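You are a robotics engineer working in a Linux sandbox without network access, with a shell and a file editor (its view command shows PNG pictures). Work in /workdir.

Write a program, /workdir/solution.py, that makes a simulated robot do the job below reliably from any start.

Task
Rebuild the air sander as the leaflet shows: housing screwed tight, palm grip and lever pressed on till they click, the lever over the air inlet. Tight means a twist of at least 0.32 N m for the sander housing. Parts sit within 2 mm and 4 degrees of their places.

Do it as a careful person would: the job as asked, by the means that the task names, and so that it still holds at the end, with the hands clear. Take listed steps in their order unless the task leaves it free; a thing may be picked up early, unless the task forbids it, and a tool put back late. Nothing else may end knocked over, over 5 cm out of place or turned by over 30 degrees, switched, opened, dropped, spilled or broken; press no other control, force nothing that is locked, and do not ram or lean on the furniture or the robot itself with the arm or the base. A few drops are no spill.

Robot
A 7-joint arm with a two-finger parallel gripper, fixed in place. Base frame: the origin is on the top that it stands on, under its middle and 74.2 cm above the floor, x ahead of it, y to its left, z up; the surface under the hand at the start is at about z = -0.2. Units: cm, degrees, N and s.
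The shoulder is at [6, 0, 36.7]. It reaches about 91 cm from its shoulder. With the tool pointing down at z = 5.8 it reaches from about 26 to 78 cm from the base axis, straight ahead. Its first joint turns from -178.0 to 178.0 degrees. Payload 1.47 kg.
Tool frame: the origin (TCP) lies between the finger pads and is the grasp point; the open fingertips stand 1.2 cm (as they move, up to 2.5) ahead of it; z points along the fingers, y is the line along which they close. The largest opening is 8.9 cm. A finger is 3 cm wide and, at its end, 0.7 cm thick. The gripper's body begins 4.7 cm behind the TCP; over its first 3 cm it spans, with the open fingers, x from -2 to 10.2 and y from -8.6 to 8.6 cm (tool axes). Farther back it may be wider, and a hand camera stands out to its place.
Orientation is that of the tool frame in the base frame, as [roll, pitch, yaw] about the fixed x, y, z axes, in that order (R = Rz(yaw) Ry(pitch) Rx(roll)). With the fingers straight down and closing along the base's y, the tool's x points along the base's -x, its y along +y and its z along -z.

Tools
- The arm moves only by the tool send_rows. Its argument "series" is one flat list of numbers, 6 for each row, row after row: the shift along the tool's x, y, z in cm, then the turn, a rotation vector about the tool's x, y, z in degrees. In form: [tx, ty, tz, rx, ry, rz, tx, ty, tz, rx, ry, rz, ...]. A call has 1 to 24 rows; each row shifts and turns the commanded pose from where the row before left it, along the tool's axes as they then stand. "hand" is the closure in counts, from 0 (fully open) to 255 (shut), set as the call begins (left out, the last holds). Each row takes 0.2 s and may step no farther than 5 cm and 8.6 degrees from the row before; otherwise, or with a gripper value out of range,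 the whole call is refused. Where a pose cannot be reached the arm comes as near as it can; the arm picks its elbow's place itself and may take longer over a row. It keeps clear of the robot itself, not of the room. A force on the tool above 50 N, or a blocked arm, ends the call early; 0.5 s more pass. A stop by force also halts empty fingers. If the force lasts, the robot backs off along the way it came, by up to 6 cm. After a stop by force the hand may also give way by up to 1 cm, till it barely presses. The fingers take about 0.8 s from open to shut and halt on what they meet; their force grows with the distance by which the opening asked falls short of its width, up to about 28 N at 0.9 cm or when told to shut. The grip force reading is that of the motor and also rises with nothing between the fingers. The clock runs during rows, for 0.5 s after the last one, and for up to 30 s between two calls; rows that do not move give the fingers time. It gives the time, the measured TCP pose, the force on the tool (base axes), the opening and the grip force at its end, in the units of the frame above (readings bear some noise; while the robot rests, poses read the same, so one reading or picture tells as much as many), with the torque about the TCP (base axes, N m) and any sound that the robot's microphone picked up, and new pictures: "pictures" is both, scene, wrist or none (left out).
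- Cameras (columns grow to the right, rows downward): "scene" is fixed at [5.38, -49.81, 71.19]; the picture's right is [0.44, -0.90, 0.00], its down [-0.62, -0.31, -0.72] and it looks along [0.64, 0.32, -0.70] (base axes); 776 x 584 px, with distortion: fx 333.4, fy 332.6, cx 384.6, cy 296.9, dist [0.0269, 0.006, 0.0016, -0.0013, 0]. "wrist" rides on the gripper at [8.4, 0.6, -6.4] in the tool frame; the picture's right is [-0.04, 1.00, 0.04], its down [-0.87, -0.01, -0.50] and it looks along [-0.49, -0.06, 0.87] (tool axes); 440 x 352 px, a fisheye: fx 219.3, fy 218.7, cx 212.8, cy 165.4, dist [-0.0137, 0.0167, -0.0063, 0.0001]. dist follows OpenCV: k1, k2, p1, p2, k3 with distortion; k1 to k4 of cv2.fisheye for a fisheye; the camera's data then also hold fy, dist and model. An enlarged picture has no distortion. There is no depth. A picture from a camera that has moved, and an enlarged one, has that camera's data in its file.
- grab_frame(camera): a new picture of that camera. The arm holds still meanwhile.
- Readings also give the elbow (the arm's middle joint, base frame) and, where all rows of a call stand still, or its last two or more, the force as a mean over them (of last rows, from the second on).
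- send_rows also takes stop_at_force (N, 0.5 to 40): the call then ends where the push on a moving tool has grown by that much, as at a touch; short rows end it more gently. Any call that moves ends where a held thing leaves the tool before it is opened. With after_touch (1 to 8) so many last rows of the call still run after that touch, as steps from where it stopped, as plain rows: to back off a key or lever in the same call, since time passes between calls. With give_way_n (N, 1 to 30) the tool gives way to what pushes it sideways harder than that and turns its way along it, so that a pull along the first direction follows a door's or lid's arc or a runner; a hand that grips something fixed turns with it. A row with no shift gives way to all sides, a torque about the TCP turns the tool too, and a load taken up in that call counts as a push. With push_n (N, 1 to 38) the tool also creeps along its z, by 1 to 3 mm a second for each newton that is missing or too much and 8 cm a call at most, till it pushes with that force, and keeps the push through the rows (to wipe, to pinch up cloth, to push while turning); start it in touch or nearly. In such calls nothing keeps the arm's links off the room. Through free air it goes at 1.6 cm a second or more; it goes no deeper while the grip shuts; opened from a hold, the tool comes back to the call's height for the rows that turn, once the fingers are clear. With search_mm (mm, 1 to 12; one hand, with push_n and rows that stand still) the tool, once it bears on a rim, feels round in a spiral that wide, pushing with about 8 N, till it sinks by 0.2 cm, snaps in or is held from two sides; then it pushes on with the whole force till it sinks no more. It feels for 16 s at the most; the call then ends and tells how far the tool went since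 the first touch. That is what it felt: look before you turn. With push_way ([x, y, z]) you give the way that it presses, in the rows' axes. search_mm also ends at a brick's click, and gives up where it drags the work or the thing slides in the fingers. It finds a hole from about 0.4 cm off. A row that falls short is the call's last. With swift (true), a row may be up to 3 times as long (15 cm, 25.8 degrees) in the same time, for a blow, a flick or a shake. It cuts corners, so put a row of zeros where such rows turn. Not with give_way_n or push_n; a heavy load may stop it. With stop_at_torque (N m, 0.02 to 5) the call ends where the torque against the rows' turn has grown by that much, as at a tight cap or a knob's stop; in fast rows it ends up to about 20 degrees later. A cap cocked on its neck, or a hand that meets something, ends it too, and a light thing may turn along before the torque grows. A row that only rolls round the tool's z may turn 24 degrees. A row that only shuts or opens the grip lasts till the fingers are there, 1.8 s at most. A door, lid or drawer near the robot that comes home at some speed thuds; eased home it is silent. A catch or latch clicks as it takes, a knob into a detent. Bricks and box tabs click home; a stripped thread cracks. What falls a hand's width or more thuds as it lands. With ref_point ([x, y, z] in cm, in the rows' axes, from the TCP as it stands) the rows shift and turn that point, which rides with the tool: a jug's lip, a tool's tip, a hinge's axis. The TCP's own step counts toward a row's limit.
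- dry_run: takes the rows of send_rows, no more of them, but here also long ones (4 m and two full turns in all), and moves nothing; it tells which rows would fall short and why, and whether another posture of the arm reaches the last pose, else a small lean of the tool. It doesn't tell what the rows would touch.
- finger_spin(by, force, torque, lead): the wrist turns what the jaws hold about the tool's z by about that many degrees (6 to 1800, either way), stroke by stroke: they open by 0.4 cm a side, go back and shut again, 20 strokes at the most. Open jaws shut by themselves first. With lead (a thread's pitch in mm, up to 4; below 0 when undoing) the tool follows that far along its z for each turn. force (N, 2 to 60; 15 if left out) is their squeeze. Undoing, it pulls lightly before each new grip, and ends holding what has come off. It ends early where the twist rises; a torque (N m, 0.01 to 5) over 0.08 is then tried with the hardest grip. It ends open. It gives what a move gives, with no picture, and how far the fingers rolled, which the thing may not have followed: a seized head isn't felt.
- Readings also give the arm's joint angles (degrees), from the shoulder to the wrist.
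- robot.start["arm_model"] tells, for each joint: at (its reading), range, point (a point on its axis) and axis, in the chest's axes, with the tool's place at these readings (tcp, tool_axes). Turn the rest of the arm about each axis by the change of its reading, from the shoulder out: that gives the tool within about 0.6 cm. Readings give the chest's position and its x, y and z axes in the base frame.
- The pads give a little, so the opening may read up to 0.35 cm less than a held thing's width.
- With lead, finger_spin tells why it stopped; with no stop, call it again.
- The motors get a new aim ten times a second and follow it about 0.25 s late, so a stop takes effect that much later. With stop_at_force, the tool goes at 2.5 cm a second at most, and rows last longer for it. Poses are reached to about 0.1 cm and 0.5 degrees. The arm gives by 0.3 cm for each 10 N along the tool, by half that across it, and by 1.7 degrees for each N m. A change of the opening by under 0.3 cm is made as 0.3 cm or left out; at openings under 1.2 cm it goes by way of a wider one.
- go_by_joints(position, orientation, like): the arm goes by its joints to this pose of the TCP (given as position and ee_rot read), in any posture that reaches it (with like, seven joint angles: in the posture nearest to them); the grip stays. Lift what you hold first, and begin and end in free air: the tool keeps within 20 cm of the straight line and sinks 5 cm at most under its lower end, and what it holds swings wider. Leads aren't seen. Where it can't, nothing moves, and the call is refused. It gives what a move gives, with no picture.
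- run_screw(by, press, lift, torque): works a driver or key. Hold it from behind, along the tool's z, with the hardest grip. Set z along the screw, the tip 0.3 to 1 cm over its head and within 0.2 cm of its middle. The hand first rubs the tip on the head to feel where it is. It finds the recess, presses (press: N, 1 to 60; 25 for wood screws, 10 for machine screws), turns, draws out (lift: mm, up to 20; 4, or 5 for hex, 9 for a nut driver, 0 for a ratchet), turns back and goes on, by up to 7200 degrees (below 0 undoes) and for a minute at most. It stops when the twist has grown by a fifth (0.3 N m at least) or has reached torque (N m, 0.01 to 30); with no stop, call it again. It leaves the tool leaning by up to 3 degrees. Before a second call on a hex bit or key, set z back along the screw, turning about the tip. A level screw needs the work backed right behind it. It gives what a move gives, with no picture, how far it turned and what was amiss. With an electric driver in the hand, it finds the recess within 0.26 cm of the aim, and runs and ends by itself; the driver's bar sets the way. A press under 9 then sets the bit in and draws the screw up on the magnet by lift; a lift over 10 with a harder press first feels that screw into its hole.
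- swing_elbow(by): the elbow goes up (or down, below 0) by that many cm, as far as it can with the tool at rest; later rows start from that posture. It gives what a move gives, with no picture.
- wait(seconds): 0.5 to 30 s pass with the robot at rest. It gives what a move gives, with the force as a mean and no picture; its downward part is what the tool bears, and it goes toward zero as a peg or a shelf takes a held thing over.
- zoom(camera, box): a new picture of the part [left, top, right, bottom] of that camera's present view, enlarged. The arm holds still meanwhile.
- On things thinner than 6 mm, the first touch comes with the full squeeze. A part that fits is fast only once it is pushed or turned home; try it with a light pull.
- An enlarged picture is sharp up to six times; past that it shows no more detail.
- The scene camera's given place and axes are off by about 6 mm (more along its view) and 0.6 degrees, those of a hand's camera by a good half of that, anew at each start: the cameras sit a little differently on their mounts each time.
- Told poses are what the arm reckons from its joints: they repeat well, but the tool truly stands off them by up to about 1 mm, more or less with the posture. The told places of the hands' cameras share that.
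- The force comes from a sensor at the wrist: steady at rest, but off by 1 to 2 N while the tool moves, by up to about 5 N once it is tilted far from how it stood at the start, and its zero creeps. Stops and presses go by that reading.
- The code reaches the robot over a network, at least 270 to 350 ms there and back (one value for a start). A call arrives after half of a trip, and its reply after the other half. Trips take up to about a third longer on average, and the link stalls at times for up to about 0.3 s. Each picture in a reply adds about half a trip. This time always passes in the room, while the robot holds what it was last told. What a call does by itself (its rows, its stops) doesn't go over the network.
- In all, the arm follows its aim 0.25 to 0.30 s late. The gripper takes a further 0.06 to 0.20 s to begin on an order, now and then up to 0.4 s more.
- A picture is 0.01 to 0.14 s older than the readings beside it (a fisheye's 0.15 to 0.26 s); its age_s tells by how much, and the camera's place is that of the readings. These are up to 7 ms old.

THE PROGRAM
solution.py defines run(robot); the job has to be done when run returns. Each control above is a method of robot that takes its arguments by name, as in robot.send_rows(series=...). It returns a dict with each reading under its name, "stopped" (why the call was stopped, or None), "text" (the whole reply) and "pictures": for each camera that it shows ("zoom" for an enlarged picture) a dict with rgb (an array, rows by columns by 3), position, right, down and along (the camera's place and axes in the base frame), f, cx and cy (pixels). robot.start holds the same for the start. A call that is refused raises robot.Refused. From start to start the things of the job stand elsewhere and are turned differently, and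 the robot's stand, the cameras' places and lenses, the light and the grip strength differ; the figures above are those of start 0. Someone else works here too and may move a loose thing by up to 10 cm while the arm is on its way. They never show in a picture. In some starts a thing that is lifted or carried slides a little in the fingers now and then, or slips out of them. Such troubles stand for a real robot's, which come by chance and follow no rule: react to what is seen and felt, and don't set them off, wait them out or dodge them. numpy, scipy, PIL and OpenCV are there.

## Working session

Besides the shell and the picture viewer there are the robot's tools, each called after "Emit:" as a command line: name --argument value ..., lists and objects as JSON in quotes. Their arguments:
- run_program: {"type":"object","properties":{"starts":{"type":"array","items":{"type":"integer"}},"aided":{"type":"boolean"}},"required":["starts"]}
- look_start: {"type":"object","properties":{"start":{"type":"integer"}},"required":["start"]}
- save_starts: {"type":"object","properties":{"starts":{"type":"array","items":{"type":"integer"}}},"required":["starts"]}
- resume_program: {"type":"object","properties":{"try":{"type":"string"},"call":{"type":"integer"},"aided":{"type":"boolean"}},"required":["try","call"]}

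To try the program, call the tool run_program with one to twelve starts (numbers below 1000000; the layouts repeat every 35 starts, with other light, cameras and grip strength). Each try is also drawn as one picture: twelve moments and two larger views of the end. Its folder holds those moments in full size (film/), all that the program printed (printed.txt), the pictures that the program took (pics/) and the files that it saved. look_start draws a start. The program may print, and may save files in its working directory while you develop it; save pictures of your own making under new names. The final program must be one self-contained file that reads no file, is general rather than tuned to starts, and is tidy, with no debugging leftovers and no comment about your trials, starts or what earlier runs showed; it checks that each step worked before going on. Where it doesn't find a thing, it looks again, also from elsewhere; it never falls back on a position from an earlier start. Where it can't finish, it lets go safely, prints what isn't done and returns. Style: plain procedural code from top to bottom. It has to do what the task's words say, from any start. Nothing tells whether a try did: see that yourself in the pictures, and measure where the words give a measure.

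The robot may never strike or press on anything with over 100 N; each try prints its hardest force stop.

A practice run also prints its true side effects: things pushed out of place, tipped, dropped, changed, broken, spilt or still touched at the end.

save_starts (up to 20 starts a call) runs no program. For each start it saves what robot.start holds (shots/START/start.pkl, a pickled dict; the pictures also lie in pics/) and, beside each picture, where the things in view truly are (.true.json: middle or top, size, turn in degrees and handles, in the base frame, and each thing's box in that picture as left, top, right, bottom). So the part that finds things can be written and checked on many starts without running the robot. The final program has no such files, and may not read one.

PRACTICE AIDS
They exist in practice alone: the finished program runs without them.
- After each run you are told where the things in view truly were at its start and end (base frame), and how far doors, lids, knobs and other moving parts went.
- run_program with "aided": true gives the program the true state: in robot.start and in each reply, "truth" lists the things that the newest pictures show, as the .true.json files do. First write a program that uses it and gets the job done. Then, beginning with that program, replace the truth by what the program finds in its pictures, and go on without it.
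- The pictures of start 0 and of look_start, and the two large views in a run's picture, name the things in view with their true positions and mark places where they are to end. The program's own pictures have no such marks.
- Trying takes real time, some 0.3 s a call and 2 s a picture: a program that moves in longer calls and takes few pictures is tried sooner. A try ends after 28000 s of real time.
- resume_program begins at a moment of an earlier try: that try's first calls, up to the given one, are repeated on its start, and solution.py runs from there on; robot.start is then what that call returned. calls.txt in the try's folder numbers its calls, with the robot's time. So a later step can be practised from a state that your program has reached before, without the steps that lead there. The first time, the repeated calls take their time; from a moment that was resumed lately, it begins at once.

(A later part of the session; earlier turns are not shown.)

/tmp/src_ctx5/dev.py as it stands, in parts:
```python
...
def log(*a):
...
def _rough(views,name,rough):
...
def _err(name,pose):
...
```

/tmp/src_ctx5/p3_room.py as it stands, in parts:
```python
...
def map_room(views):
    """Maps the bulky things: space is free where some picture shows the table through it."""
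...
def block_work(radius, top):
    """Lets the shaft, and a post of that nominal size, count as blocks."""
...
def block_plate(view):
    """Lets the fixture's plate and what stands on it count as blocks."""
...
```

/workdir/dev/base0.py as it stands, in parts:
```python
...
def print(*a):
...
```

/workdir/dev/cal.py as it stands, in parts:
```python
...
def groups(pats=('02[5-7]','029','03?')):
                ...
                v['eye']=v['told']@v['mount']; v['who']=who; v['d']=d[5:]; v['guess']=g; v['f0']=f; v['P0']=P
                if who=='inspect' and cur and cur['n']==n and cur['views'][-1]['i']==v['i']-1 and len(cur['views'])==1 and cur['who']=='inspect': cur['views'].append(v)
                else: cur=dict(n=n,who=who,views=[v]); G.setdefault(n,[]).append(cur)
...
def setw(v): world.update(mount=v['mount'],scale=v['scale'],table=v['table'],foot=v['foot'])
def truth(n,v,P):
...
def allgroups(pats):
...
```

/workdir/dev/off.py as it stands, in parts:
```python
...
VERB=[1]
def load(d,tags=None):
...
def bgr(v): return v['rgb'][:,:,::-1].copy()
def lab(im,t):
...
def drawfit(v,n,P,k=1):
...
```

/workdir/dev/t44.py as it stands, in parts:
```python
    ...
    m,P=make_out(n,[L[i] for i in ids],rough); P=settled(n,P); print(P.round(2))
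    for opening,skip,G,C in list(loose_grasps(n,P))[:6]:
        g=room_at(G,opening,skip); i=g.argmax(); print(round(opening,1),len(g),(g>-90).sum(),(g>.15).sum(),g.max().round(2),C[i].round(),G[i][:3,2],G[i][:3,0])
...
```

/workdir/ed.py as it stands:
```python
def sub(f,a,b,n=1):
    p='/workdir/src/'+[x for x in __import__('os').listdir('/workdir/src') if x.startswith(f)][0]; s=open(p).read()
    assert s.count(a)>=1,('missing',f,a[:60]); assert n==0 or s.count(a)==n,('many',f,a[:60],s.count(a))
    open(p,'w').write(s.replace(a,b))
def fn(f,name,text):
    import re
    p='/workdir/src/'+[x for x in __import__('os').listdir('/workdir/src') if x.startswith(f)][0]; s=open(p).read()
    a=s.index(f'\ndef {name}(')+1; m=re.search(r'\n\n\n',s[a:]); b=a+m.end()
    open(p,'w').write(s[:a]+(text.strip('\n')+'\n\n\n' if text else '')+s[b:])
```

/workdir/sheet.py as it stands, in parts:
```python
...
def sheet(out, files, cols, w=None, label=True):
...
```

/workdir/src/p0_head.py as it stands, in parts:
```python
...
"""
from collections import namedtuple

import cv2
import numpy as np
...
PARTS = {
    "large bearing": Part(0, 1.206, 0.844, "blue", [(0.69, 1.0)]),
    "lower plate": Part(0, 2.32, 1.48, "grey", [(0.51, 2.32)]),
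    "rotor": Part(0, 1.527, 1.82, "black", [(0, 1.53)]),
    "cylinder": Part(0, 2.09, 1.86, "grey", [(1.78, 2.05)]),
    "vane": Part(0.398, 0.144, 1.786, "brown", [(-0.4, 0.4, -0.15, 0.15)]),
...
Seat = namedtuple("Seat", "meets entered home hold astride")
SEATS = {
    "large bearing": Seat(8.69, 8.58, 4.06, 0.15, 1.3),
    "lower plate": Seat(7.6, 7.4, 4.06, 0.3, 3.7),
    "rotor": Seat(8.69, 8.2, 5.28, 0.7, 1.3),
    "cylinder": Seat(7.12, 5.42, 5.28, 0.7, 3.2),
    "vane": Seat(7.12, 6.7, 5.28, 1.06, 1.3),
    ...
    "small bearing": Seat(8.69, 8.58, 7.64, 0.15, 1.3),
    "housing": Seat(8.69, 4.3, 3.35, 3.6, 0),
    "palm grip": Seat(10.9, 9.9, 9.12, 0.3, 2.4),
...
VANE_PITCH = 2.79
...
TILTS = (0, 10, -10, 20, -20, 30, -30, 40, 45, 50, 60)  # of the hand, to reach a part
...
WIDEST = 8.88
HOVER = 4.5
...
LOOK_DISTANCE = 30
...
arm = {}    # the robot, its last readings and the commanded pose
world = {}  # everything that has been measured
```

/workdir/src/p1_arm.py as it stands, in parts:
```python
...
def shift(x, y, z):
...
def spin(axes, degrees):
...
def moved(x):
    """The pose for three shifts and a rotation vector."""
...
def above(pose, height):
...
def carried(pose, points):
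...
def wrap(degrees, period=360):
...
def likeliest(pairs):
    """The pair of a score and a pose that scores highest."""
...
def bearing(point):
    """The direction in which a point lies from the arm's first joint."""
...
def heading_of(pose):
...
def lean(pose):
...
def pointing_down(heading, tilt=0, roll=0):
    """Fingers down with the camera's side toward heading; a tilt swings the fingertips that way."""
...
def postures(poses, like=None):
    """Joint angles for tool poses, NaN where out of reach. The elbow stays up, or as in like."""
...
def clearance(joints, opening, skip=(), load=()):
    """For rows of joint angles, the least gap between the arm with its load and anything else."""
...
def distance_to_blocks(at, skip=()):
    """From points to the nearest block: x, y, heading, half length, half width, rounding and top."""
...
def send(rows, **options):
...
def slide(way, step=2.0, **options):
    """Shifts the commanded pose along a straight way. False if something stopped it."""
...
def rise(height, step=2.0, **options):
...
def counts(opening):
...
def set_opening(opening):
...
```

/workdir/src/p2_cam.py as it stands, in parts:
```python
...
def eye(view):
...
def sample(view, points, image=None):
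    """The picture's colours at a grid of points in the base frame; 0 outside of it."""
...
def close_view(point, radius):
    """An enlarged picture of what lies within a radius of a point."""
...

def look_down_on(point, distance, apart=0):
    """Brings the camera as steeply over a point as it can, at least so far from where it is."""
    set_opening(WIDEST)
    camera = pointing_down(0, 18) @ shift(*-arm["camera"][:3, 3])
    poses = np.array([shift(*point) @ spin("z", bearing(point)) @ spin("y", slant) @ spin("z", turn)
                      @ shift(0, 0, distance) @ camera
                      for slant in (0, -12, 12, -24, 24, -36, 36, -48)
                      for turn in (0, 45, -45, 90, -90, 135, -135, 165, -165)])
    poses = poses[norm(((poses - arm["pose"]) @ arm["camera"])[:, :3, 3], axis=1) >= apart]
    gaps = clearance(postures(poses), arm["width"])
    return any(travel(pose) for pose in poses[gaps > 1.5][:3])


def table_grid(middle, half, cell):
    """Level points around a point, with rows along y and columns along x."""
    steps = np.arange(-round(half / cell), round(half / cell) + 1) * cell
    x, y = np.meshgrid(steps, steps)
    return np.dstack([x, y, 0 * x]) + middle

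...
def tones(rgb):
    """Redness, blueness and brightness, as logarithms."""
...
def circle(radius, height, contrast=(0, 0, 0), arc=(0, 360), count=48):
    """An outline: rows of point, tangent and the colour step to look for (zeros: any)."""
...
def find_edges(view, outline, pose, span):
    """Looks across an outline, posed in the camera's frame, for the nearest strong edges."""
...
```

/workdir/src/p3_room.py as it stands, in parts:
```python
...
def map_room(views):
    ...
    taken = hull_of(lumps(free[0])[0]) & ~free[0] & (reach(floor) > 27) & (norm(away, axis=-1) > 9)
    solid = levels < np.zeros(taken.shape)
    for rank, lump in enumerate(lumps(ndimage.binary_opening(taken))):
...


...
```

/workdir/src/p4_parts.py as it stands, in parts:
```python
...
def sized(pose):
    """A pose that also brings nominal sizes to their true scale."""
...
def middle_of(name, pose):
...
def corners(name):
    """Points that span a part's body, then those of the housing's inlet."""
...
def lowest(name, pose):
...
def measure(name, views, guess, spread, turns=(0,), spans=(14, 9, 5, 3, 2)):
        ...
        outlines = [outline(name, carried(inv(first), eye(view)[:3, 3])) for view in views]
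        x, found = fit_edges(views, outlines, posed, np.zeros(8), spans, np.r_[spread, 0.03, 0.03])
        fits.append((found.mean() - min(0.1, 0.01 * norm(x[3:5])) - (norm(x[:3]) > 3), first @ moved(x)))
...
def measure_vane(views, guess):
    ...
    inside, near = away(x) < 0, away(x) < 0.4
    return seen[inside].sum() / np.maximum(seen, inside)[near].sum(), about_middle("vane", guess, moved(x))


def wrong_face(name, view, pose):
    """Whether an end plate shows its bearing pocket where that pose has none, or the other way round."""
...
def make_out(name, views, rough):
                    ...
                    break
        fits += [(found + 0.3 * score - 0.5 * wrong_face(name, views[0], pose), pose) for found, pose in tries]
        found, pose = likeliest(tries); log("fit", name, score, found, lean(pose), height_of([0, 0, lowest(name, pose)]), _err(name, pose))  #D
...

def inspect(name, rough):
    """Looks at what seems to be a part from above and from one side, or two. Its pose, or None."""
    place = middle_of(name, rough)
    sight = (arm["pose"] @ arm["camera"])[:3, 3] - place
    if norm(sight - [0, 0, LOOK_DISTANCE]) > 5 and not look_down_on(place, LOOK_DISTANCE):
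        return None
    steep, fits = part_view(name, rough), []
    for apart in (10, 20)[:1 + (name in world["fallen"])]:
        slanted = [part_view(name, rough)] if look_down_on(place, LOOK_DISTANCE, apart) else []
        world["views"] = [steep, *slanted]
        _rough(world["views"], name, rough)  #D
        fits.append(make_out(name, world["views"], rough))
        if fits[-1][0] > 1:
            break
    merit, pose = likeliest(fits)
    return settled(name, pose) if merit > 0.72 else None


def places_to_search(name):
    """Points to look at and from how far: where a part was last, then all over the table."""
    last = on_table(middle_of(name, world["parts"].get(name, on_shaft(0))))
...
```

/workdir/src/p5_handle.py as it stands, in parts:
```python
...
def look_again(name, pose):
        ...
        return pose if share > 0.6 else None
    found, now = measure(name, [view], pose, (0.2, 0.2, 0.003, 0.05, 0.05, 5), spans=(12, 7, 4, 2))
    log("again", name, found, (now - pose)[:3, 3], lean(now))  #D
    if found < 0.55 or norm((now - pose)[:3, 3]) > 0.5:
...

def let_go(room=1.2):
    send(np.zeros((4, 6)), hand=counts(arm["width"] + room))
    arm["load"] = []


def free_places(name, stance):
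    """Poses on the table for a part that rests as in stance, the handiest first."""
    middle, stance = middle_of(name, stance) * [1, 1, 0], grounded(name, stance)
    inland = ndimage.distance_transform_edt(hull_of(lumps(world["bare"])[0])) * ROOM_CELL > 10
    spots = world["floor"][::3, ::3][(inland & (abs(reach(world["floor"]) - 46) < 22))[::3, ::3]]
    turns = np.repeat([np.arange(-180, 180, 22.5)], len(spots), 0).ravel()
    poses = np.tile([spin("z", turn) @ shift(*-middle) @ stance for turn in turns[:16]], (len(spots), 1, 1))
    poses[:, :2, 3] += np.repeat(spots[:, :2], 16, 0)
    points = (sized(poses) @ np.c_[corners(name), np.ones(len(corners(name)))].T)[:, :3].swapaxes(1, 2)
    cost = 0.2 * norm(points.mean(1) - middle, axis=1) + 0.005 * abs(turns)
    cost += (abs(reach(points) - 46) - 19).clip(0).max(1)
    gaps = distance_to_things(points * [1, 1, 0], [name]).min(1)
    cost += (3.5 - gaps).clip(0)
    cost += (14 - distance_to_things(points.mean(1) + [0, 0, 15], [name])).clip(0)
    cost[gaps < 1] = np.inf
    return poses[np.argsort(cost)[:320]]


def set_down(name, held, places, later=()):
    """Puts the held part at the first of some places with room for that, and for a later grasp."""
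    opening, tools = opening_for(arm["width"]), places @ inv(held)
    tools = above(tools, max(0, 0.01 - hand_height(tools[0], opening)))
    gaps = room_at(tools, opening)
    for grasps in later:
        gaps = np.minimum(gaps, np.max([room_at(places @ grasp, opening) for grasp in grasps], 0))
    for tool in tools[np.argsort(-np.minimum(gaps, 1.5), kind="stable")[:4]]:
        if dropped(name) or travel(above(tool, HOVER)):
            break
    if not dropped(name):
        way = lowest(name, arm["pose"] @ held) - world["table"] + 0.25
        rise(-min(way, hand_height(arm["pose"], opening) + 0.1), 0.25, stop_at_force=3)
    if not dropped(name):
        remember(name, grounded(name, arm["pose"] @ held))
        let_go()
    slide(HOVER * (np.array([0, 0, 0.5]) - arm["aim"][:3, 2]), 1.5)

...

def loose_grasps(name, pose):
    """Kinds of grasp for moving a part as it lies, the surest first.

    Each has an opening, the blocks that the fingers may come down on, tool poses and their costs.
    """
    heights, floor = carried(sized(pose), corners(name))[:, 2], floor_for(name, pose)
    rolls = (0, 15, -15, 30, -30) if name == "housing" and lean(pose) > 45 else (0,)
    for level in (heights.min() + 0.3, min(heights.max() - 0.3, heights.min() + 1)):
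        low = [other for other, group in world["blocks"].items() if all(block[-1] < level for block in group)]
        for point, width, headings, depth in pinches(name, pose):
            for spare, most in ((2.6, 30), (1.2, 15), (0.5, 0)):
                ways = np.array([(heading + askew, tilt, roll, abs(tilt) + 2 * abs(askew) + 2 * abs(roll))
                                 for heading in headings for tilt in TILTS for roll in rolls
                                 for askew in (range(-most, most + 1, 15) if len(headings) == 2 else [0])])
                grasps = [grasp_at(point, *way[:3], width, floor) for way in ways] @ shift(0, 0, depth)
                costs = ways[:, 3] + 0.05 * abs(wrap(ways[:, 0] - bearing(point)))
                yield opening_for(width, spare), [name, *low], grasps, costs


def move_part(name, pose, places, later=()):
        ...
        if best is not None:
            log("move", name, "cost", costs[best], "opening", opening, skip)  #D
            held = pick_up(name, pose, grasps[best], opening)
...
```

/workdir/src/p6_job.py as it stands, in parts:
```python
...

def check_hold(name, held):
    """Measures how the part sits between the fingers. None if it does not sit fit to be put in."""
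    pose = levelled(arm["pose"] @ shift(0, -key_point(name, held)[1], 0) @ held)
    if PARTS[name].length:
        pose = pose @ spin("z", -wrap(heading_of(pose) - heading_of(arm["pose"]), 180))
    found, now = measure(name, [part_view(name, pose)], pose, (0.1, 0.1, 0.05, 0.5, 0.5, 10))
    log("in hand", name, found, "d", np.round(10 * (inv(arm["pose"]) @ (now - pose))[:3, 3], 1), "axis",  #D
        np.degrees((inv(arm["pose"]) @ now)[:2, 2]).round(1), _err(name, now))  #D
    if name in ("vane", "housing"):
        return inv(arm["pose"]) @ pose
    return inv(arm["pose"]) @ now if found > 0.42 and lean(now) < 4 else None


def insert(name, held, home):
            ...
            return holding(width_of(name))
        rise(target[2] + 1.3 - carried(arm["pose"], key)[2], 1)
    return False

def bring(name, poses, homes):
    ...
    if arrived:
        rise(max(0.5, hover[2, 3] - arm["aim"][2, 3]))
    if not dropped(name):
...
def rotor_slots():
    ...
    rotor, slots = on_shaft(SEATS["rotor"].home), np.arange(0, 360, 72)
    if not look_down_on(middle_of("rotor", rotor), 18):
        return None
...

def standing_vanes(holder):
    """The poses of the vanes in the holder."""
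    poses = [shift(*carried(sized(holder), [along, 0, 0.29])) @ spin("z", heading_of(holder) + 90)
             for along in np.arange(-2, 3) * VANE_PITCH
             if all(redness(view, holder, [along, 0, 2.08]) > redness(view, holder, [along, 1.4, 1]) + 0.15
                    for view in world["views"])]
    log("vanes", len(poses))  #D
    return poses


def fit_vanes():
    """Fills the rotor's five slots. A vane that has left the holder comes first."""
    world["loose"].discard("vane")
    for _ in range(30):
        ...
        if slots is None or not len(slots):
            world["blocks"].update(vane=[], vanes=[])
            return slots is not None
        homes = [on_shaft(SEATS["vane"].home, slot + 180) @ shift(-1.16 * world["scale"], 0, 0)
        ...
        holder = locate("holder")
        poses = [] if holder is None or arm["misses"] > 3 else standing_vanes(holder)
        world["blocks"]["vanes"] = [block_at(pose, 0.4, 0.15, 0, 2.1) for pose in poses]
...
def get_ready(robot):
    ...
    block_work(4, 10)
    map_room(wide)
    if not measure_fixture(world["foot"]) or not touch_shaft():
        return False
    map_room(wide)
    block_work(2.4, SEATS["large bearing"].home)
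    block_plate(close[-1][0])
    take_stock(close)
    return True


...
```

```bash
cd /workdir && grep -B28 "^#512 " runs/034_start233/log.txt | grep -E "^fit|^spot" | cut -c1-100; python3 dev/t38.py v 2>&1 | cut -c1-130 | awk '{ $2=""; $3=""; print }' | head -32; for s in 234 236 240 244; do grep -E "^fit vane|EV" runs/034_start$s/log.txt | awk '$1=="fit" && $4>0.5 {print}' | cut -c9-80; done
```

```text
spot vane 0.942 [50.814 26.321  7.755] 0.000
fit vane 0.611 0.549 2.256 7.070 TRUE err [-1.   0.8 17.9] yaw -3 tilt 0
fit vane 0.407 0.375 91.503 7.103 TRUE err [-0.1  1.6 13.4] yaw -21 tilt 0
fit vane 0.346 0.337 90.000 7.140 TRUE err [ 4.9 -2.3 10.9] yaw 34 tilt 0
fit vane 0.604 0.545 6.529 5.610 TRUE err [-0.2 -1.3  3.4] yaw 0 tilt 0
fit vane 0.407 0.362 90.000 6.640 TRUE err [ 0.4 -3.5  8.4] yaw 0 tilt 0
fit vane 0.355 0.351 89.969 6.919 TRUE err [4.7 2.1 8.7] yaw -36 tilt 0
10   T 0 1.0 | wide 0.66 0.1 | 76/86@2 54/63@90 24/25@91 | 0 [-1. 0. 0.] 3.9s
10   T 90 0.2 | wide 0.90 0.0 | 91/94@93 68/63@5 67/82@84 | 90 [-1. -0. 0.] 4.4s
10   T 90 1.3 | wide 0.96 0.0 | 94/94@90 77/83@89 50/53@17 | 90 [-0. -1. 0.] 4.3s
12   T 90 0.1 | wide 0.84 0.0 | 90/93@88 72/61@79 60/61@10 | 89 [ 0. -0. 0.] 4.2s
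12   T 0 5.1 | wide 0.80 0.1 | 81/87@1 56/63@90 26/28@90 | 1 [ 1. 0. -3.] 6.9s
12   T 90 0.1 | wide 0.86 0.1 | 91/94@91 75/60@101 63/57@7 | 90 [ 0. -1. 0.] 4.7s
13   T 90 1.1 | wide 0.93 4.2 | 86/88@87 69/66@5 62/50@78 | 87 [-0. -1. -0.] 3.7s
13   T 90 0.1 | wide 0.77 0.1 | 90/93@89 81/77@90 46/41@7 | 89 [-1. -0. 0.] 3.9s
13   T 90 0.1 | wide 0.00 7.6 | 89/92@92 73/79@94 63/68@17 | 90 [-0. -0. 0.] 4.5s
13   T 90 0.9 | wide 0.84 0.3 | 68/72@91 67/60@0 30/31@95 | 91 [-1. -0. -1.] 4.0s
13   T 90 0.7 | wide 0.77 0.2 | 65/74@95 59/66@92 51/46@9 | 95 [-1. -0. -1.] 4.3s
15   T 90 0.7 | wide 0.96 0.0 | 87/86@90 71/71@90 50/46@12 | 90 [ 0. -0. -0.] 4.3s
15   T 90 0.1 | wide 0.84 0.0 | 90/95@90 78/68@83 45/51@15 | 90 [ 0. -1. 0.] 4.3s
15   T 90 1.4 | wide 0.67 2.1 | 59/60@5 48/46@93 46/56@97 | 5 [ 2. 20. -0.] 4.6s
22   T 90 0.1 | wide 0.91 0.0 | 94/95@89 76/70@84 67/79@6 | 89 [0. 0. 0.] 4.3s
22   T 90 0.1 | wide 0.84 4.5 | 73/82@93 66/74@94 45/47@11 | 90 [ 1. -0. 0.] 4.2s
22   T 90 0.1 | wide 0.88 0.2 | 92/94@90 77/69@83 44/41@10 | 90 [ 0. -1. 0.] 4.2s
22   T 90 0.9 | wide 0.92 0.2 | 57/56@91 56/47@0 29/30@95 | 91 [0. 0. 5.] 4.0s
22   T 0 8.2 | wide 0.96 0.1 | 88/86@2 61/62@89 30/32@89 | 2 [ 1. -1. -1.] 6.8s
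3   T 90 0.1 | wide 0.70 0.6 | 92/93@85 72/70@3 67/77@82 | 89 [0. 0. 0.] 4.2s
3   T 90 0.7 | wide 0.94 0.2 | 93/95@89 76/83@90 49/52@14 | 89 [-0. 1. -0.] 4.2s
3   T 90 0.1 | wide 0.87 0.0 | 86/91@90 76/71@79 60/79@3 | 90 [ 0. -0. 0.] 3.9s
3   T 90 1.2 | wide 0.94 0.0 | 95/92@92 70/78@84 53/52@12 | 92 [-0. -0. 0.] 4.2s
3   T 90 1.0 | wide 0.88 0.1 | 86/88@92 79/79@9 39/39@91 | 92 [-0. -0. -0.] 4.0s
6   T 90 0.7 | wide 0.94 0.2 | 90/92@89 77/70@84 51/61@17 | 89 [ 0. -1. 1.] 4.3s
6   T 90 0.1 | wide 0.84 0.2 | 90/95@89 77/68@83 45/49@13 | 89 [-0. -1. 1.] 4.5s
6   T 90 0.1 | wide 0.96 4.3 | 88/91@94 72/66@1 67/51@79 | 90 [-1. -0. 1.] 4.2s
6   T 90 0.1 | wide 0.87 1.9 | 89/95@90 76/69@81 37/38@14 | 90 [ -7. -17. 1.] 4.3s
6   T 90 0.1 | wide 0.90 0.2 | 90/93@89 76/71@81 71/71@2 | 89 [0. 0. 1.] 4.1s
 0.895 0.938 90.000 -0.089 TRUE err [-0.1 -1.3 -0.3] yaw -0 tilt 90
 0.811 0.847 87.682 -0.312 TRUE err [ 0.3 -1.1  0.6] yaw 5 tilt 90
 0.505 0.528 13.922 -0.796 TRUE err [ 1.7 -3.5  0.8] yaw 87 tilt 90
 0.674 0.748 1.527 -0.175 TRUE err [-0.5 -0.2 -1.5] yaw -6 tilt 180
 0.717 0.876 0.007 -2.914 TRUE err [ -0.2  -0.5 -29.4] yaw 1 tilt 180
 0.362 0.543 90.001 -14.232 TRUE err [  -3.1   -1.6 -149.5] yaw -40 tilt
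 0.915 0.953 90.000 0.021 TRUE err [1.2 0.4 0.7] yaw 0 tilt 90
 0.780 0.849 88.698 -0.147 TRUE err [0.8 0.7 1.9] yaw -2 tilt 90
 0.505 0.524 9.016 -0.549 TRUE err [-2.1 -2.2  2.6] yaw 87 tilt 90
 0.762 0.823 1.955 -0.004 
 0.490 0.506 90.002 -0.000 
```

```bash
cd /workdir && grep -A60 "EV tip" runs/034_start234/log.txt | head -62 | grep -vE "wait|^travel" | cut -c1-120 | head -36; grep -E "^spot vane" runs/034_start234/log.txt | cut -c1-60; awk '/===== palm/{f=1} f' runs/034_start235/log.txt | grep " pic " | head -3
```

```text
EV tip
#523 891.9 send [44.75, 12.07, 20.94] F [0.0, -0.1, 0.0] Tz 0.020 w 2.620 {'hand': 180} 
#524 894.6 go_b [42.26, 9.59, 12.18] F [0.0, 0.0, 0.0] Tz 0.020 w 2.620 [ -1  25   5 123  22  63 -81] 
#525 897.3 go_b [42.91, 9.4, 6.23] F [0.0, 0.5, -0.1] Tz 0.060 w 2.620 [ -13   47    2  112   45   77 -163] 
#526 898.4 send [42.82, 9.42, 5.28] F [0.1, 0.2, -0.3] Tz 0.030 w 2.620  
#527 901.2 send [42.86, 9.47, 1.64] F [0.0, 0.2, -0.4] Tz 0.040 w 2.620 {'stop_at_force': 4} 
#528 903.4 send [42.85, 9.46, 1.65] F [-0.2, 0.3, -0.2] Tz 0.030 w 0.800 {'hand': 255} 
#529 904.9 send [42.81, 9.49, 2.79] F [0.0, 0.1, -0.4] Tz 0.020 w 0.800  
#530 906.4 send [42.79, 9.49, 6.18] F [0.0, 0.2, -0.1] Tz 0.030 w 0.800  
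#531 908.2 go_b [42.79, 9.51, 13.29] F [0.0, 0.2, -0.4] Tz 0.020 w 0.800 [ -14   36    3  117   43   81 -158] 
#532 910.6 go_b [36.52, 5.54, 9.98] F [0.0, 0.3, 0.1] Tz 0.050 w 0.800 [   9   22    1  132   -1   60 -102] 
#533 912.8 go_b [40.07, 13.88, 13.27] F [0.5, -0.3, -0.4] Tz 0.010 w 0.800 [ 31   8   1 146 -46  38 -46] 
#534 914.3 go_b [40.08, 13.88, 6.66] F [0.0, -0.3, 0.3] Tz 0.040 w 0.800 [ 30  21   1 143 -58  32 -32] 
#535 919.5 send [40.11, 13.94, 2.16] F [0.2, -0.3, 0.4] Tz 0.020 w 0.800 {'stop_at_force': 3} stopped in row 19: TOUCH
#536 921.4 send [40.03, 13.95, 2.16] F [0.4, -0.1, 0.2] Tz 0.010 w 2.010 {'hand': 198} 
#537 923.2 send [39.12, 15.56, 8.43] F [-0.4, -0.2, 0.5] Tz 0.050 w 2.010  
#538 925.4 send [39.08, 15.6, 8.41] F [0.4, -0.1, 0.2] Tz 0.010 w 8.890 {'hand': 0} 
#539 927.7 go_b [44.94, 23.57, 14.39] F [0.2, 0.3, -0.3] Tz 0.010 w 8.890 [ 31  11   0 147  -1   4   1] 
#541 pic 101 zoom vanes
slots 0.903 -3.967 [-0.072 -0.213  0.001] [[0, 0, 0], [1, 0, 0], [1, 0, 0], [1, 0, 0], [1, 0, 0]]
#542 933.3 go_b [35.76, 12.68, 20.13] F [0.2, 0.2, 0.0] Tz 0.040 w 8.890 [  14  -11   -1  152   23   48 -127] 
#544 pic 102 zoom vanes
spot holder 0.940 [32.177 17.614 -0.272] 0.000
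#545 pic 103 zoom vanes
#546 940.3 go_b [34.74, 19.11, 21.37] F [0.2, -0.3, 0.3] Tz 0.020 w 8.890 [ 30  -9   4 146   1  49  -1] 
#548 pic 104 zoom vanes
fit holder 0.802 0.991 0.859 -0.155 TRUE err [-0.4 -0.6 -0.6] yaw 0 tilt 0
fit holder 0.329 0.391 85.902 -1.597 TRUE err [12.9  5.  21.5] yaw 2 tilt 0
vanes 0
#549 947.7 go_b [38.65, 6.38, 20.1] F [-0.2, 0.3, -0.6] Tz 0.010 w 8.890 [  7 -18  -1 162  30  31 -83] 
#551 pic 105 zoom vanes
spot vane 0.415 [32.166 17.652  0.12 ] 0.000
#552 953.3 go_b [35.75, 12.7, 21.04] F [-0.1, 0.7, -0.4] Tz 0.030 w 8.890 [  17  -12   -4  151   21   50 -125] 
#554 pic 106 zoom vanes
#555 959.0 go_b [34.69, 19.11, 21.77] F [0.0, 0.1, 0.0] Tz 0.020 w 8.890 [ 31 -10   2 146   0  50  -1] 
#557 pic 107 zoom vanes
spot vane 0.901 [50.905 30.205  0.12 ] 0.000
spot vane 0.782 [41.905 11.33  -0.641] 90.000
spot vane 0.415 [32.166 17.652  0.12 ] 0.000
spot vane 0.393 [53.541 19.527  0.12 ] 0.000
spot vane 0.387 [53.291 20.402  0.12 ] 0.000
spot vane 0.382 [54.166 20.777  0.12 ] 0.000
spot vane 0.343 [31.416 20.402  0.12 ] 0.000
spot vane 0.830 [50.541 29.902  0.12 ] 0.000
spot vane 0.402 [51.416 29.527 -0.383] 90.000
spot vane 0.365 [41.092 11.705  0.12 ] 0.000
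spot vane 0.154 [33.717 12.08   0.12 ] 0.000
spot vane 0.470 [43.467 36.205 -0.641] 90.000
spot vane 0.672 [41.092 11.705  0.12 ] 0.000
#668 pic 103 zoom palm grip
#669 pic 104 zoom palm grip
#673 pic 105 zoom palm grip
```

```bash
cd /workdir && cat > dev/t46.py <<'E'
exec(open('dev/off.py').read()); VERB[0]=0
L={v['i']:v for v in load('034_start234',['vanes'])}
k=[i for i,v in L.items() if 'rough' in v and v['rough'][0]=='vane' and i>105]
ims=[lab(bgr(L[i]),i) for i in [105,k[-2]-1,k[-2],k[-1]]]
L={v['i']:v for v in load('034_start235',['palm'])}
ims+=[lab(drawfit(L[i],'palm grip',L[i]['fits'][0][4]),i) for i in (104,105)]
sheet('v/a.png',ims,6,330)
E
python3 dev/t46.py
```

```text
(no output)
```

View /workdir/v/a.png

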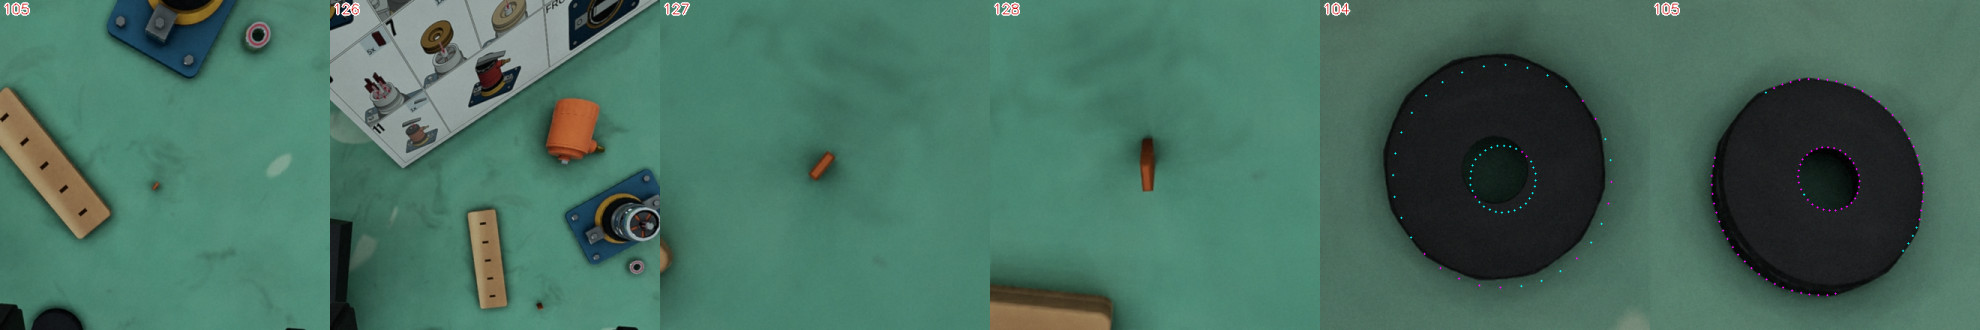

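```bash
cd /workdir && sed -i "s/if who=='inspect' and cur/who='inspect' if who in('make_out','<listcomp>','<genexpr>') else who\n                if who=='inspect' and cur/" dev/cal.py && cat > dev/t47.py <<'E'
exec(open('dev/cal.py').read()); VERB[0]=0
R={}
for n,g in allgroups(sys.argv[1:]):
    if g['who']=='inspect' and len(g['views'])==2 and n not in('holder','housing'):
        v=g['views'][-1]; setw(v); world['fallen']=set(); t=truth(n,v,v['P0'])
        if not t or t['tilt']>2 or v['f0']<.4: continue
        P=grounded(n,levelled(v['P0'])); F=[measure(n,[u],P,(.3,.3,.001,.01,.01,5),spans=(24,14,9,5,3,2)) for u in g['views']]
        if min(f for f,_ in F)<.5: continue
        R.setdefault(v['d'][-3:],[]).append([10*norm((F[0][1]-F[1][1])[:2,3]),*[10*norm((middle_of(n,p)-t['centre'])[:2]) for f,p in F]])
for k,a in R.items(): a=np.array(a); print(k,len(a),'disagree',np.sort(a[:,0]).round(1)[[len(a)//2,-1]],'steep',np.sort(a[:,1]).round(1)[[len(a)//2,-1]],'slant',np.sort(a[:,2]).round(1)[[len(a)//2,-1]])
E
python3 dev/t47.py 034; grep -E "^fine|^touch|^coarse" runs/034_start235/log.txt
```

```text
233 9 disagree [0.4 1.7] steep [1.5 1.8] slant [1.8 1.9]
234 10 disagree [0.6 1. ] steep [0.6 1.1] slant [1.  1.2]
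235 14 disagree [2.9 3.6] steep [1.6 2.5] slant [2.2 2.6]
236 6 disagree [0.6 0.9] steep [1.4 1.7] slant [1.8 2.2]
237 10 disagree [0.4 0.5] steep [1.  1.2] slant [1.  1.4]
238 10 disagree [0.3 0.5] steep [0.7 1. ] slant [0.6 1.1]
239 8 disagree [0.4 1.1] steep [0.4 1.3] slant [0.6 1.1]
240 6 disagree [0.4 0.6] steep [0.5 0.9] slant [0.7 1. ]
241 9 disagree [0.5 0.8] steep [0.8 1.2] slant [0.9 1.5]
242 6 disagree [1.4 3. ] steep [0.5 1.1] slant [1.9 4.1]
243 11 disagree [0.4 1.2] steep [0.9 1.2] slant [0.9 1.4]
244 8 disagree [0.4 0.7] steep [0.7 1.6] slant [0.7 1.2]
coarse [ 0.414 -0.04  -0.097  0.166  0.096 56.558  4.625 -0.883  1.037] 0.501
fine [ 0.434 -0.037 -0.156  0.205 -0.026 56.543  4.62  -0.366  1.016] 0.868
touch -0.283 [ 0.2 -0.3 -0.1]
```

```bash
cd /workdir && awk '/===== palm/{f=1} f' runs/034_start235/log.txt | grep -E "^#" | sed -n 2,9p | cut -c1-120; cat > dev/t48.py <<'E'
exec(open('dev/cal.py').read()); VERB[0]=0
for n,g in allgroups(sys.argv[1:]):
    if g['who']=='inspect' and len(g['views'])==2 and n not in('holder','housing','vane'):
        v=g['views'][-1]; setw(v); world['fallen']=set(); t=truth(n,v,v['P0'])
        if not t or t['tilt']>2 or v['f0']<.4: continue
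        P=grounded(n,levelled(v['P0'])); F=[measure(n,[u],P,(.3,.3,.001,.01,.01,5),spans=(24,14,9,5,3,2)) for u in g['views']]
        print(v['d'][-3:],n[:8],t['centre'],'dz %.1f'%(10*(middle_of(n,P)[2]-t['centre'][2])),*[f"| {(10*(middle_of(n,p)-t['centre'])[:2]).round(1)} cam {(eye(u)[:3,3]-t['centre']).round()} hd {heading_of(u['pose']):.0f}" for (f,p),u in zip(F,g['views'])])
E
python3 dev/t48.py 034_start235 034_start242 | awk '!s[$1 $2 $3]++'
```

```text
#667 1169.9 wait [47.35, -6.53, 20.65] F [-0.1, 1.2, -1.6] Tz -0.050 w 8.880  
#668 pic 103 zoom palm grip
#669 pic 104 zoom palm grip
#670 1173.8 go_b [43.09, -8.64, 18.88] F [0.2, 1.1, -1.6] Tz -0.070 w 8.880 [ -7  -9  -6 158  54  16 -79] 
#671 1176.5 go_b [39.66, -9.7, 17.53] F [0.2, 0.9, -1.6] Tz -0.080 w 8.880 [ -15  -12   -2  163  112   18 -162] 
#672 1177.8 wait [39.67, -9.69, 17.53] F [0.1, 0.8, -1.6] Tz -0.080 w 8.880  
#673 pic 105 zoom palm grip
#674 1181.1 go_b [43.35, -8.89, 19.2] F [-0.1, 0.9, -1.7] Tz -0.060 w 8.880 [-11  -9  -2 158  56  17 -80] 
235 large be [38.4, -13.1, -0.3] dz 0.8 | [ 0.2 -0.3] cam [ 1.  0. 30.] hd 23 | [1.6 0.9] cam [12. -5. 27.] hd -22
235 lower pl [61.6, -14.5, 0.0] dz 1.0 | [1.2 1.9] cam [ 0.  0. 29.] hd -14 | [0.5 2.1] cam [-11.   3.  28.] hd -14
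235 rotor [32.5, 4.2, 0.2] dz 0.8 | [ 0.9 -0. ] cam [-0.  0. 29.] hd 99 | [1.3 1.2] cam [13.  2. 27.] hd 9
235 rotor [36.3, 8.8, 0.2] dz 0.8 | [0.6 0.4] cam [-0.  1. 30.] hd 106 | [0.9 1.7] cam [12.  4. 27.] hd 16
235 cylinder [24.2, 9.0, 0.2] dz 1.0 | [0.7 2.4] cam [ 0. -0. 29.] hd -64 | [1.8 1.6] cam [11.  6. 27.] hd 27
235 cylinder [35.4, 7.4, 0.2] dz 1.0 | [1.  0.6] cam [-0.  1. 29.] hd 104 | [1.5 1.5] cam [12.  3. 27.] hd 14
235 upper pl [55.7, 13.4, -0.1] dz 0.6 | [0.8 1.6] cam [ 1.  0. 29.] hd 15 | [-1.2 -0.5] cam [-11.  -3.  27.] hd 69
235 small be [51.2, 11.0, -0.3] dz 0.8 | [-0.   1.7] cam [ 0.  0. 30.] hd 14 | [-2.4 -1. ] cam [-12.  -2.  28.] hd 68
235 palm gri [53.0, -8.3, -0.1] dz 0.6 | [1.  1.3] cam [ 1.  0. 29.] hd -10 | [-2.1 -0.1] cam [-11.   3.  28.] hd 44
235 lever [71.2, 0.3, -0.3] dz 1.4 | [0.7 2. ] cam [ 1.  0. 29.] hd 1 | [0.7 2.3] cam [-11.   0.  28.] hd 0
242 large be [52.0, 17.3, 0.3] dz 0.5 | [-0.8 -0.7] cam [-0.  1. 29.] hd 21 | [-2.9 -2.9] cam [-12.  -4.  27.] hd 75
242 lower pl [38.2, 9.0, 0.6] dz 0.9 | [-0.1 -0.1] cam [-0. -0. 29.] hd 106 | [-0.3  1. ] cam [11.  4. 27.] hd 16
242 rotor [30.9, 4.0, 0.8] dz 0.7 | [-0.1  0.8] cam [-0. -0. 29.] hd 100 | [-0.6  2. ] cam [12.  2. 27.] hd 10
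242 rotor [29.0, -0.8, 0.8] dz 0.7 | [0.1 0.5] cam [-0.  0. 30.] hd 89 | [0.  1.9] cam [12.  0. 27.] hd -2
242 rotor [34.8, -0.8, 0.8] dz 0.7 | [ 0.2 -0.1] cam [-0. -0. 29.] hd 88 | [0.3 1.2] cam [12. -0. 27.] hd -2
242 cylinder [32.8, 20.1, 0.8] dz 0.9 | [0.2 0.3] cam [-0. -0. 29.] hd 127 | [-0.8  1.4] cam [ 9.  7. 27.] hd 37
```

```bash
cd /workdir && python3 - <<'E'
from ed import *
sub('p0','"housing": Seat(8.69, 4.3,','"housing": Seat(8.69, 6.3,')
fn('p2','look_down_on','''
def look_down_on(point, distance, apart=0):
    """Brings the camera steeply over a point, at least so far from where it is.

    The camera's told pose is truest while the forearm is not rolled far.
    """
    set_opening(WIDEST)
    camera = pointing_down(0, 18) @ shift(*-arm["camera"][:3, 3])
    ways = np.array([(slant, turn) for slant in range(-48, 37, 12)
                     for turn in (0, 45, -45, 90, -90, 135, -135, 165, -165)])
    poses = np.array([shift(*point) @ spin("z", bearing(point)) @ spin("y", slant) @ spin("z", turn)
                      @ shift(0, 0, distance) @ camera for slant, turn in ways])
    joints = postures(poses)
    usable = norm(((poses - arm["pose"]) @ arm["camera"])[:, :3, 3], axis=1) >= apart
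    usable &= clearance(joints, arm["width"]) > 1.5
    costs = abs(ways + [1, 0]) @ [1, 0.03] + 0.4 * (abs(joints[:, 4]) - 30).clip(0)
    return any(travel(pose) for pose in poses[usable][costs[usable].argsort()[:3]])
''')
sub('p3','''    solid = levels <''','''    taken &= distance_to_blocks(floor) > 2.5
    solid = levels <''')
sub('p6','''    map_room(wide)
    block_work(2.4, SEATS["large bearing"].home)
    block_plate(close[-1][0])
    take_stock(close)
''','''    block_work(2.4, SEATS["large bearing"].home)
    block_plate(close[-1][0])
    take_stock(close)
    map_room(wide)
''')
fn('p4','wrong_face','''
def doubt(name, view, pose):
    """What speaks against a part's pose: nothing bears it, or an end plate shows its other face."""
    points, upright = [*carried(sized(pose), corners(name)), middle_of(name, pose)], lean(pose) < 90
    gap = min(lowest(name, pose) - world["table"], distance_to_blocks(np.array(points), [name]).min())
    wrong_face = False
    if "plate" in name and abs(pose[2, 2]) > 0.7:
        pocket = find_edges(view, circle(1.15, PARTS[name].height * upright), sized(inv(eye(view)) @ pose), 9)
        wrong_face = (pocket[2].mean() > 0.5) != (upright == (name == "upper plate"))
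    return 0.3 * max(0, abs(gap) - 0.5) + 0.5 * wrong_face
''')
sub('p4','0.5 * wrong_face(name, views[0], pose)','doubt(name, views[0], pose)')
sub('p4','''    return seen[inside].sum() / np.maximum(seen, inside)[near].sum(), about_middle("vane", guess, moved(x))''',
'''    overlap = seen[inside].sum() / np.maximum(seen, inside)[near].sum()
    return overlap ** 1.5, about_middle("vane", guess, moved(x))''')
sub('p4','np.r_[spread, 0.03, 0.03]','np.r_[spread, 0.05, 0.05]')
fn('p4','inspect','''
def inspect(name, rough):
    """Looks at what seems to be a loose part from above and from one side, or two. Its pose, or None."""
    place = middle_of(name, rough)
    sight = (arm["pose"] @ arm["camera"])[:3, 3] - place
    if norm(sight - [0, 0, LOOK_DISTANCE]) > 5 and not look_down_on(place, LOOK_DISTANCE):
        return None
    world["steep view"], fits = part_view(name, rough), []
    for apart in (10, 20):
        slanted = [part_view(name, rough)] if look_down_on(place, LOOK_DISTANCE, apart) else []
        _rough([world["steep view"], *slanted], name, rough)  #D
        fits.append(make_out(name, [world["steep view"], *slanted], rough))
        if not 0.3 < fits[-1][0] < (1 if name in world["fallen"] else 0.85):
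            break
    merit, pose = likeliest(fits)
    if merit < 0.72 or name == "vane" and on_work(name, pose):
        return None
    remember(name, settled(name, pose))
    return world["parts"][name]
''')
fn('p4','locate','''
def likenesses(name):
    """Rough poses of what looks like a part; in a second round, fainter ones and all its stances count."""
    places = places_to_search(name)
    if name in world["fallen"] and name in world["blocks"]:
        yield world["parts"][name]
    for least in (0.5, 0.25):
        ruled_out = []
        for point, distance in places:
            log("EV s") if distance > LOOK_DISTANCE else 0  #D
            if not look_down_on(point, distance):
                continue
            view = close_view(point, 0.46 * distance)
            take_stock([(view, point, 0.47 * distance)])
            for _ in range(5):
                score, pose = spot(name, [view], point, 0.47 * distance, ruled_out=ruled_out)[0]
                log("spot", name, score, middle_of(name, pose), lean(pose))  #D
                if score < (least if distance > LOOK_DISTANCE else 0.25):
                    break
                ruled_out.append(middle_of(name, pose))
                yield pose
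        world["fallen"].add(name)


def locate(name):
    """Finds a part and measures it. Its pose, or None."""
    for rough in likenesses(name):
        pose = inspect(name, rough)
        if pose is not None:
            return pose
    return None
''')
sub('p5','''    found, now = measure(name, [view], pose, (0.2, 0.2, 0.003, 0.05, 0.05, 5), spans=(12, 7, 4, 2))
''','''    found, now = likeliest(measure(name, [view], pose @ shift(0, aside, 0), (0.2, 0.2, 0.003, 0.05, 0.05, 5),
                                   (0, 10, -10), (12, 7, 4, 2)) for aside in (0, 0.2, -0.2))
''')
fn('p5','let_go','')
fn('p5','pick_up','''
def let_go(room=1.2):
    send(np.zeros((4, 6)), hand=counts(arm["width"] + room))
    arm["load"] = []


def lift_to(height):
    """Raises the TCP to a height. If what it holds sticks, it lets go of that and gives False."""
    rise(np.clip(height - arm["aim"][2, 3], 0, 1.2), 0.4)
    came = arm["force"][2] > -10 and rise(height - arm["aim"][2, 3], 0.5, stop_at_force=10)
    stuck = not came and arm["width"] > 0.1
    if stuck:
        log("EV stuck")  #D
        let_go()
    if not came:
        rise(height - arm["aim"][2, 3])
    return not stuck


def pick_up(name, pose, grasp, opening):
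    """Grips a part and lifts it. Gives its pose in the tool's frame, or None."""
    arm["misses"] += 1
    set_opening(opening)
    if not travel(above(grasp, HOVER)):
        log("EV noway")  #D
        return None
    now = look_again(name, pose)
    if now is None:
        log("EV gone")  #D
        return None
    way = (now - pose + grasp - arm["pose"])[:3, 3]
    slide(way * [1, 1, 0.2])
    if not rise(0.8 * way[2], 0.4, stop_at_force=4):
        rise(0.15)
    reached = arm["pose"][2, 3] - grasp[2, 3] < 1.3
    if reached:
        send(np.zeros((4, 6)), hand=255)
    if not reached or arm["width"] < 0.1:
        log("EV nogrip")  #D
        world["fallen"].add(name)
        rise(grasp[2, 3] + HOVER - arm["aim"][2, 3])
        return None
    held = inv(arm["pose"]) @ now
    arm["load"] = [np.c_[carried(sized(held), corners(name)), np.full(len(corners(name)), 0.3)]]
    world["blocks"].pop(name, None)
    lift_to(grasp[2, 3] + HOVER)
    if dropped(name):
        return None
    arm["misses"] = 0
    return held
''')
fn('p5','loose_grasps','''
def loose_grasps(name, pose):
    """Kinds of grasp for moving a part as it lies, the surest first.

    Each has an opening, the blocks that the fingers may come down on, tool poses and their costs.
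    """
    heights, floor = carried(sized(pose), corners(name))[:, 2], floor_for(name, pose)
    for level in (heights.min() + 0.3, min(heights.max() - 0.3, heights.min() + 1)):
        low = [other for other, group in world["blocks"].items() if all(block[-1] < level for block in group)]
        for (point, width, headings, depth), spare in product(pinches(name, pose), (2.6, 1.2, 0.5)):
            opening, rolls = opening_for(width, spare), (0, 15, -15, 30, -30) if depth > 0 else [0]
            skews = [0] + [skew for skew in (15, -15, 30, -30) if len(headings) == 2
                           and width + 0.05 * abs(skew) < (opening - 0.3) * np.cos(np.radians(skew))]
            ways = np.array([(heading + skew, tilt, roll, abs(tilt) + 2 * abs(skew) + 2 * abs(roll))
                             for heading, skew, tilt, roll in product(headings, skews, TILTS, rolls)])
            grasps = [grasp_at(point, *way[:3], width, floor) for way in ways] @ shift(0, 0, depth)
            yield opening, [name, *low], grasps, ways[:, 3] + 0.05 * abs(wrap(ways[:, 0] - bearing(point)))
''')
sub('p0','from collections import namedtuple\n','from collections import namedtuple\nfrom itertools import product\n')
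sub('p5','"opening", opening, skip)','"opening", opening)')
fn('p6','check_hold','''
def check_hold(name, held):
    """Measures how the part sits between the fingers. None if it does not sit fit to be put in."""
    pose = levelled(arm["pose"] @ shift(0, -key_point(name, held)[1], 0) @ held)
    if PARTS[name].length:
        pose = pose @ spin("z", -wrap(heading_of(pose) - heading_of(arm["pose"]), 180))
    if name in ("vane", "housing"):  # they go in deep enough for a slide not to matter
        return inv(arm["pose"]) @ pose
    found, now = measure(name, [part_view(name, pose)], pose, (0.1, 0.1, 0.05, 0.5, 0.5, 10))
    log("in hand", name, found, "d", np.round(10 * (inv(arm["pose"]) @ (now - pose))[:3, 3], 1), "axis",  #D
        np.degrees((inv(arm["pose"]) @ now)[:2, 2]).round(1), _err(name, now))  #D
    return inv(arm["pose"]) @ now if found > 0.42 and lean(now) < 4 else None
''')
sub('p6','''        rise(target[2] + 1.3 - carried(arm["pose"], key)[2], 1)
''','''        if not lift_to(target[2] + key[2] + 1.3):
            return True
''')
sub('p6','''        rise(max(0.5, hover[2, 3] - arm["aim"][2, 3]))''','''        lift_to(hover[2, 3])''')
fn('p6','standing_vanes','''
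def standing_vanes(holder):
    """The poses of the vanes in the holder. From above, each is a stripe redder than the wood beside it."""
    poses = []
    for along in np.arange(-2, 3) * VANE_PITCH:
        patch = carried(sized(holder), table_grid([along, 0, 2.08], 0.7, 0.05)[10:19])
        red, _, light = tones(sample(world["steep view"], patch).mean(0))
        tone = red + 0.3 * light
        if (tone[8:-8] - np.maximum(tone[:-16], tone[16:])).max() > 0.07:
            poses.append(shift(*carried(sized(holder), [along, 0, 0.29])) @ spin("z", heading_of(holder) + 90))
    log("vanes", len(poses))  #D
    return poses
''')
sub('p6','holder is None or arm["misses"] > 3 else','holder is None else')
sub('p6','''            world["blocks"].update(vane=[], vanes=[])
''','''            world["blocks"].pop("vanes", None)
''')
E
grep -B3 -A22 "insert vane" runs/034_start244/log.txt | grep -E "insert|lined|slots|in hand" | head -16 | cut -c1-140; python3 dev/t33.py 034 | tail -13; grep -B9 "EV feel 8" runs/034_start23[47]/log.txt | grep -E "in hand|lined|search" | cut -c14-200
```

```text
lined up [-0.022  0.304 -0.652]
insert vane 7.048 (0, 0)
lined up [ 0.315 -0.132 -0.252]
insert vane 7.029 (0.09, 0)
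lined up [0.241 0.239 0.448]
insert vane 6.028 (-0.09, 0)
slots 0.787 57.318 [-0.023  0.08   0.001] [[0, 0, 0], [1, 0, 0], [0, 0, 0], [0, 0, 0], [0, 0, 0]]
lined up [-0.8   -0.136 -0.385]
insert vane 6.982 (0, 0)
lined up [-0.562 -0.008  0.115]
insert vane 6.962 (0.09, 0)
lined up [-0.239  0.237 -0.085]
insert vane 6.012 (-0.09, 0)
slots 0.800 57.453 [0.094 0.013 0.   ] [[0, 0, 0], [1, 0, 0], [1, 0, 0], [0, 0, 0], [0, 0, 0]]
lined up [-0.366  0.312  0.434]
insert vane 6.116 (0, 0)
233 1.02 ['1.20@178', '1.12@106', '1.08@-41', '1.21@-111', '1.06@32']
234 1.02 ['1.18@-40', '1.15@174', '1.05@102', '1.20@-116', '1.06@32']
235 1.02 ['1.10@-31', '1.20@38', '1.10@-105', '1.10@111', '1.05@179']
236 1.04 ['1.08@74', '1.04@-75', '1.02@0', '1.16@142', '1.10@-147']
237 1.02 ['1.05@108', '1.08@177', '1.12@34', '1.21@-107', '1.12@-40']
238 1.04 ['1.09@112', '1.12@-175', '1.09@37', '1.09@-30', '1.05@-105']
239 1.06 ['1.13@-24', '1.14@48', '1.05@-92', '1.13@118', '1.05@-166']
240 1.01 ['1.16@-35', '1.13@-110', '1.13@32', '1.10@-179', '1.07@106']
241 1.01 ['1.03@-57', '1.13@11', '1.09@-131', '1.07@82', '1.13@154']
242 1.07 ['16.55@-94', '15.14@-100', '15.96@-94', '14.63@-97', '1.14@-106']
243 1.06 ['1.04@-179', '1.14@-35', '1.10@36', '1.14@-108', '1.05@106']
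244 1.03 ['1.18@137', '1.07@62', '1.18@-157', '1.05@-11', '1.18@-88']
{'name': 'rotor vane', 'centre': [42.2, -34.8, 6.2], 'size': [0.8, 0.3, 1.9], 'yaw': -15.0, 'tilt': 0, 'foot_top_z': [5.3, 7.2]}
t234/log.txt-in hand upper plate 0.979 d [ 0.5  0.5 -0.3] axis [0.5 0.1] TRUE err [-0.4 -0.2  1.4] yaw -99 tilt 0
t234/log.txt-lined up [ 0.13   0.274 -0.414]
t234/log.txt-#686 1232.7 send [50.0, 26.79, 8.76] F [0.3, 0.7, 0.3] Tz 0.040 w 4.640 {'push_n': 8, 'search_mm': 4} the tool went since the first touch: [-0.13, -0.09, -0.06] | stopped in 
t237/log.txt-in hand rotor 0.690 d [-0.3  0.1 -0.5] axis [-0.3  0.1] TRUE err [ 0.3 -0.6  0.3] yaw 0 tilt 0
t237/log.txt-lined up [-0.383 -0.133 -0.216]
t237/log.txt-#189 303.0 send [28.87, 29.67, 8.34] F [-0.6, -1.0, 0.4] Tz 0.020 w 3.120 {'push_n': 8, 'search_mm': 4} the tool went since the first touch: [-0.04, 0.06, -0.03] | stopped in
```

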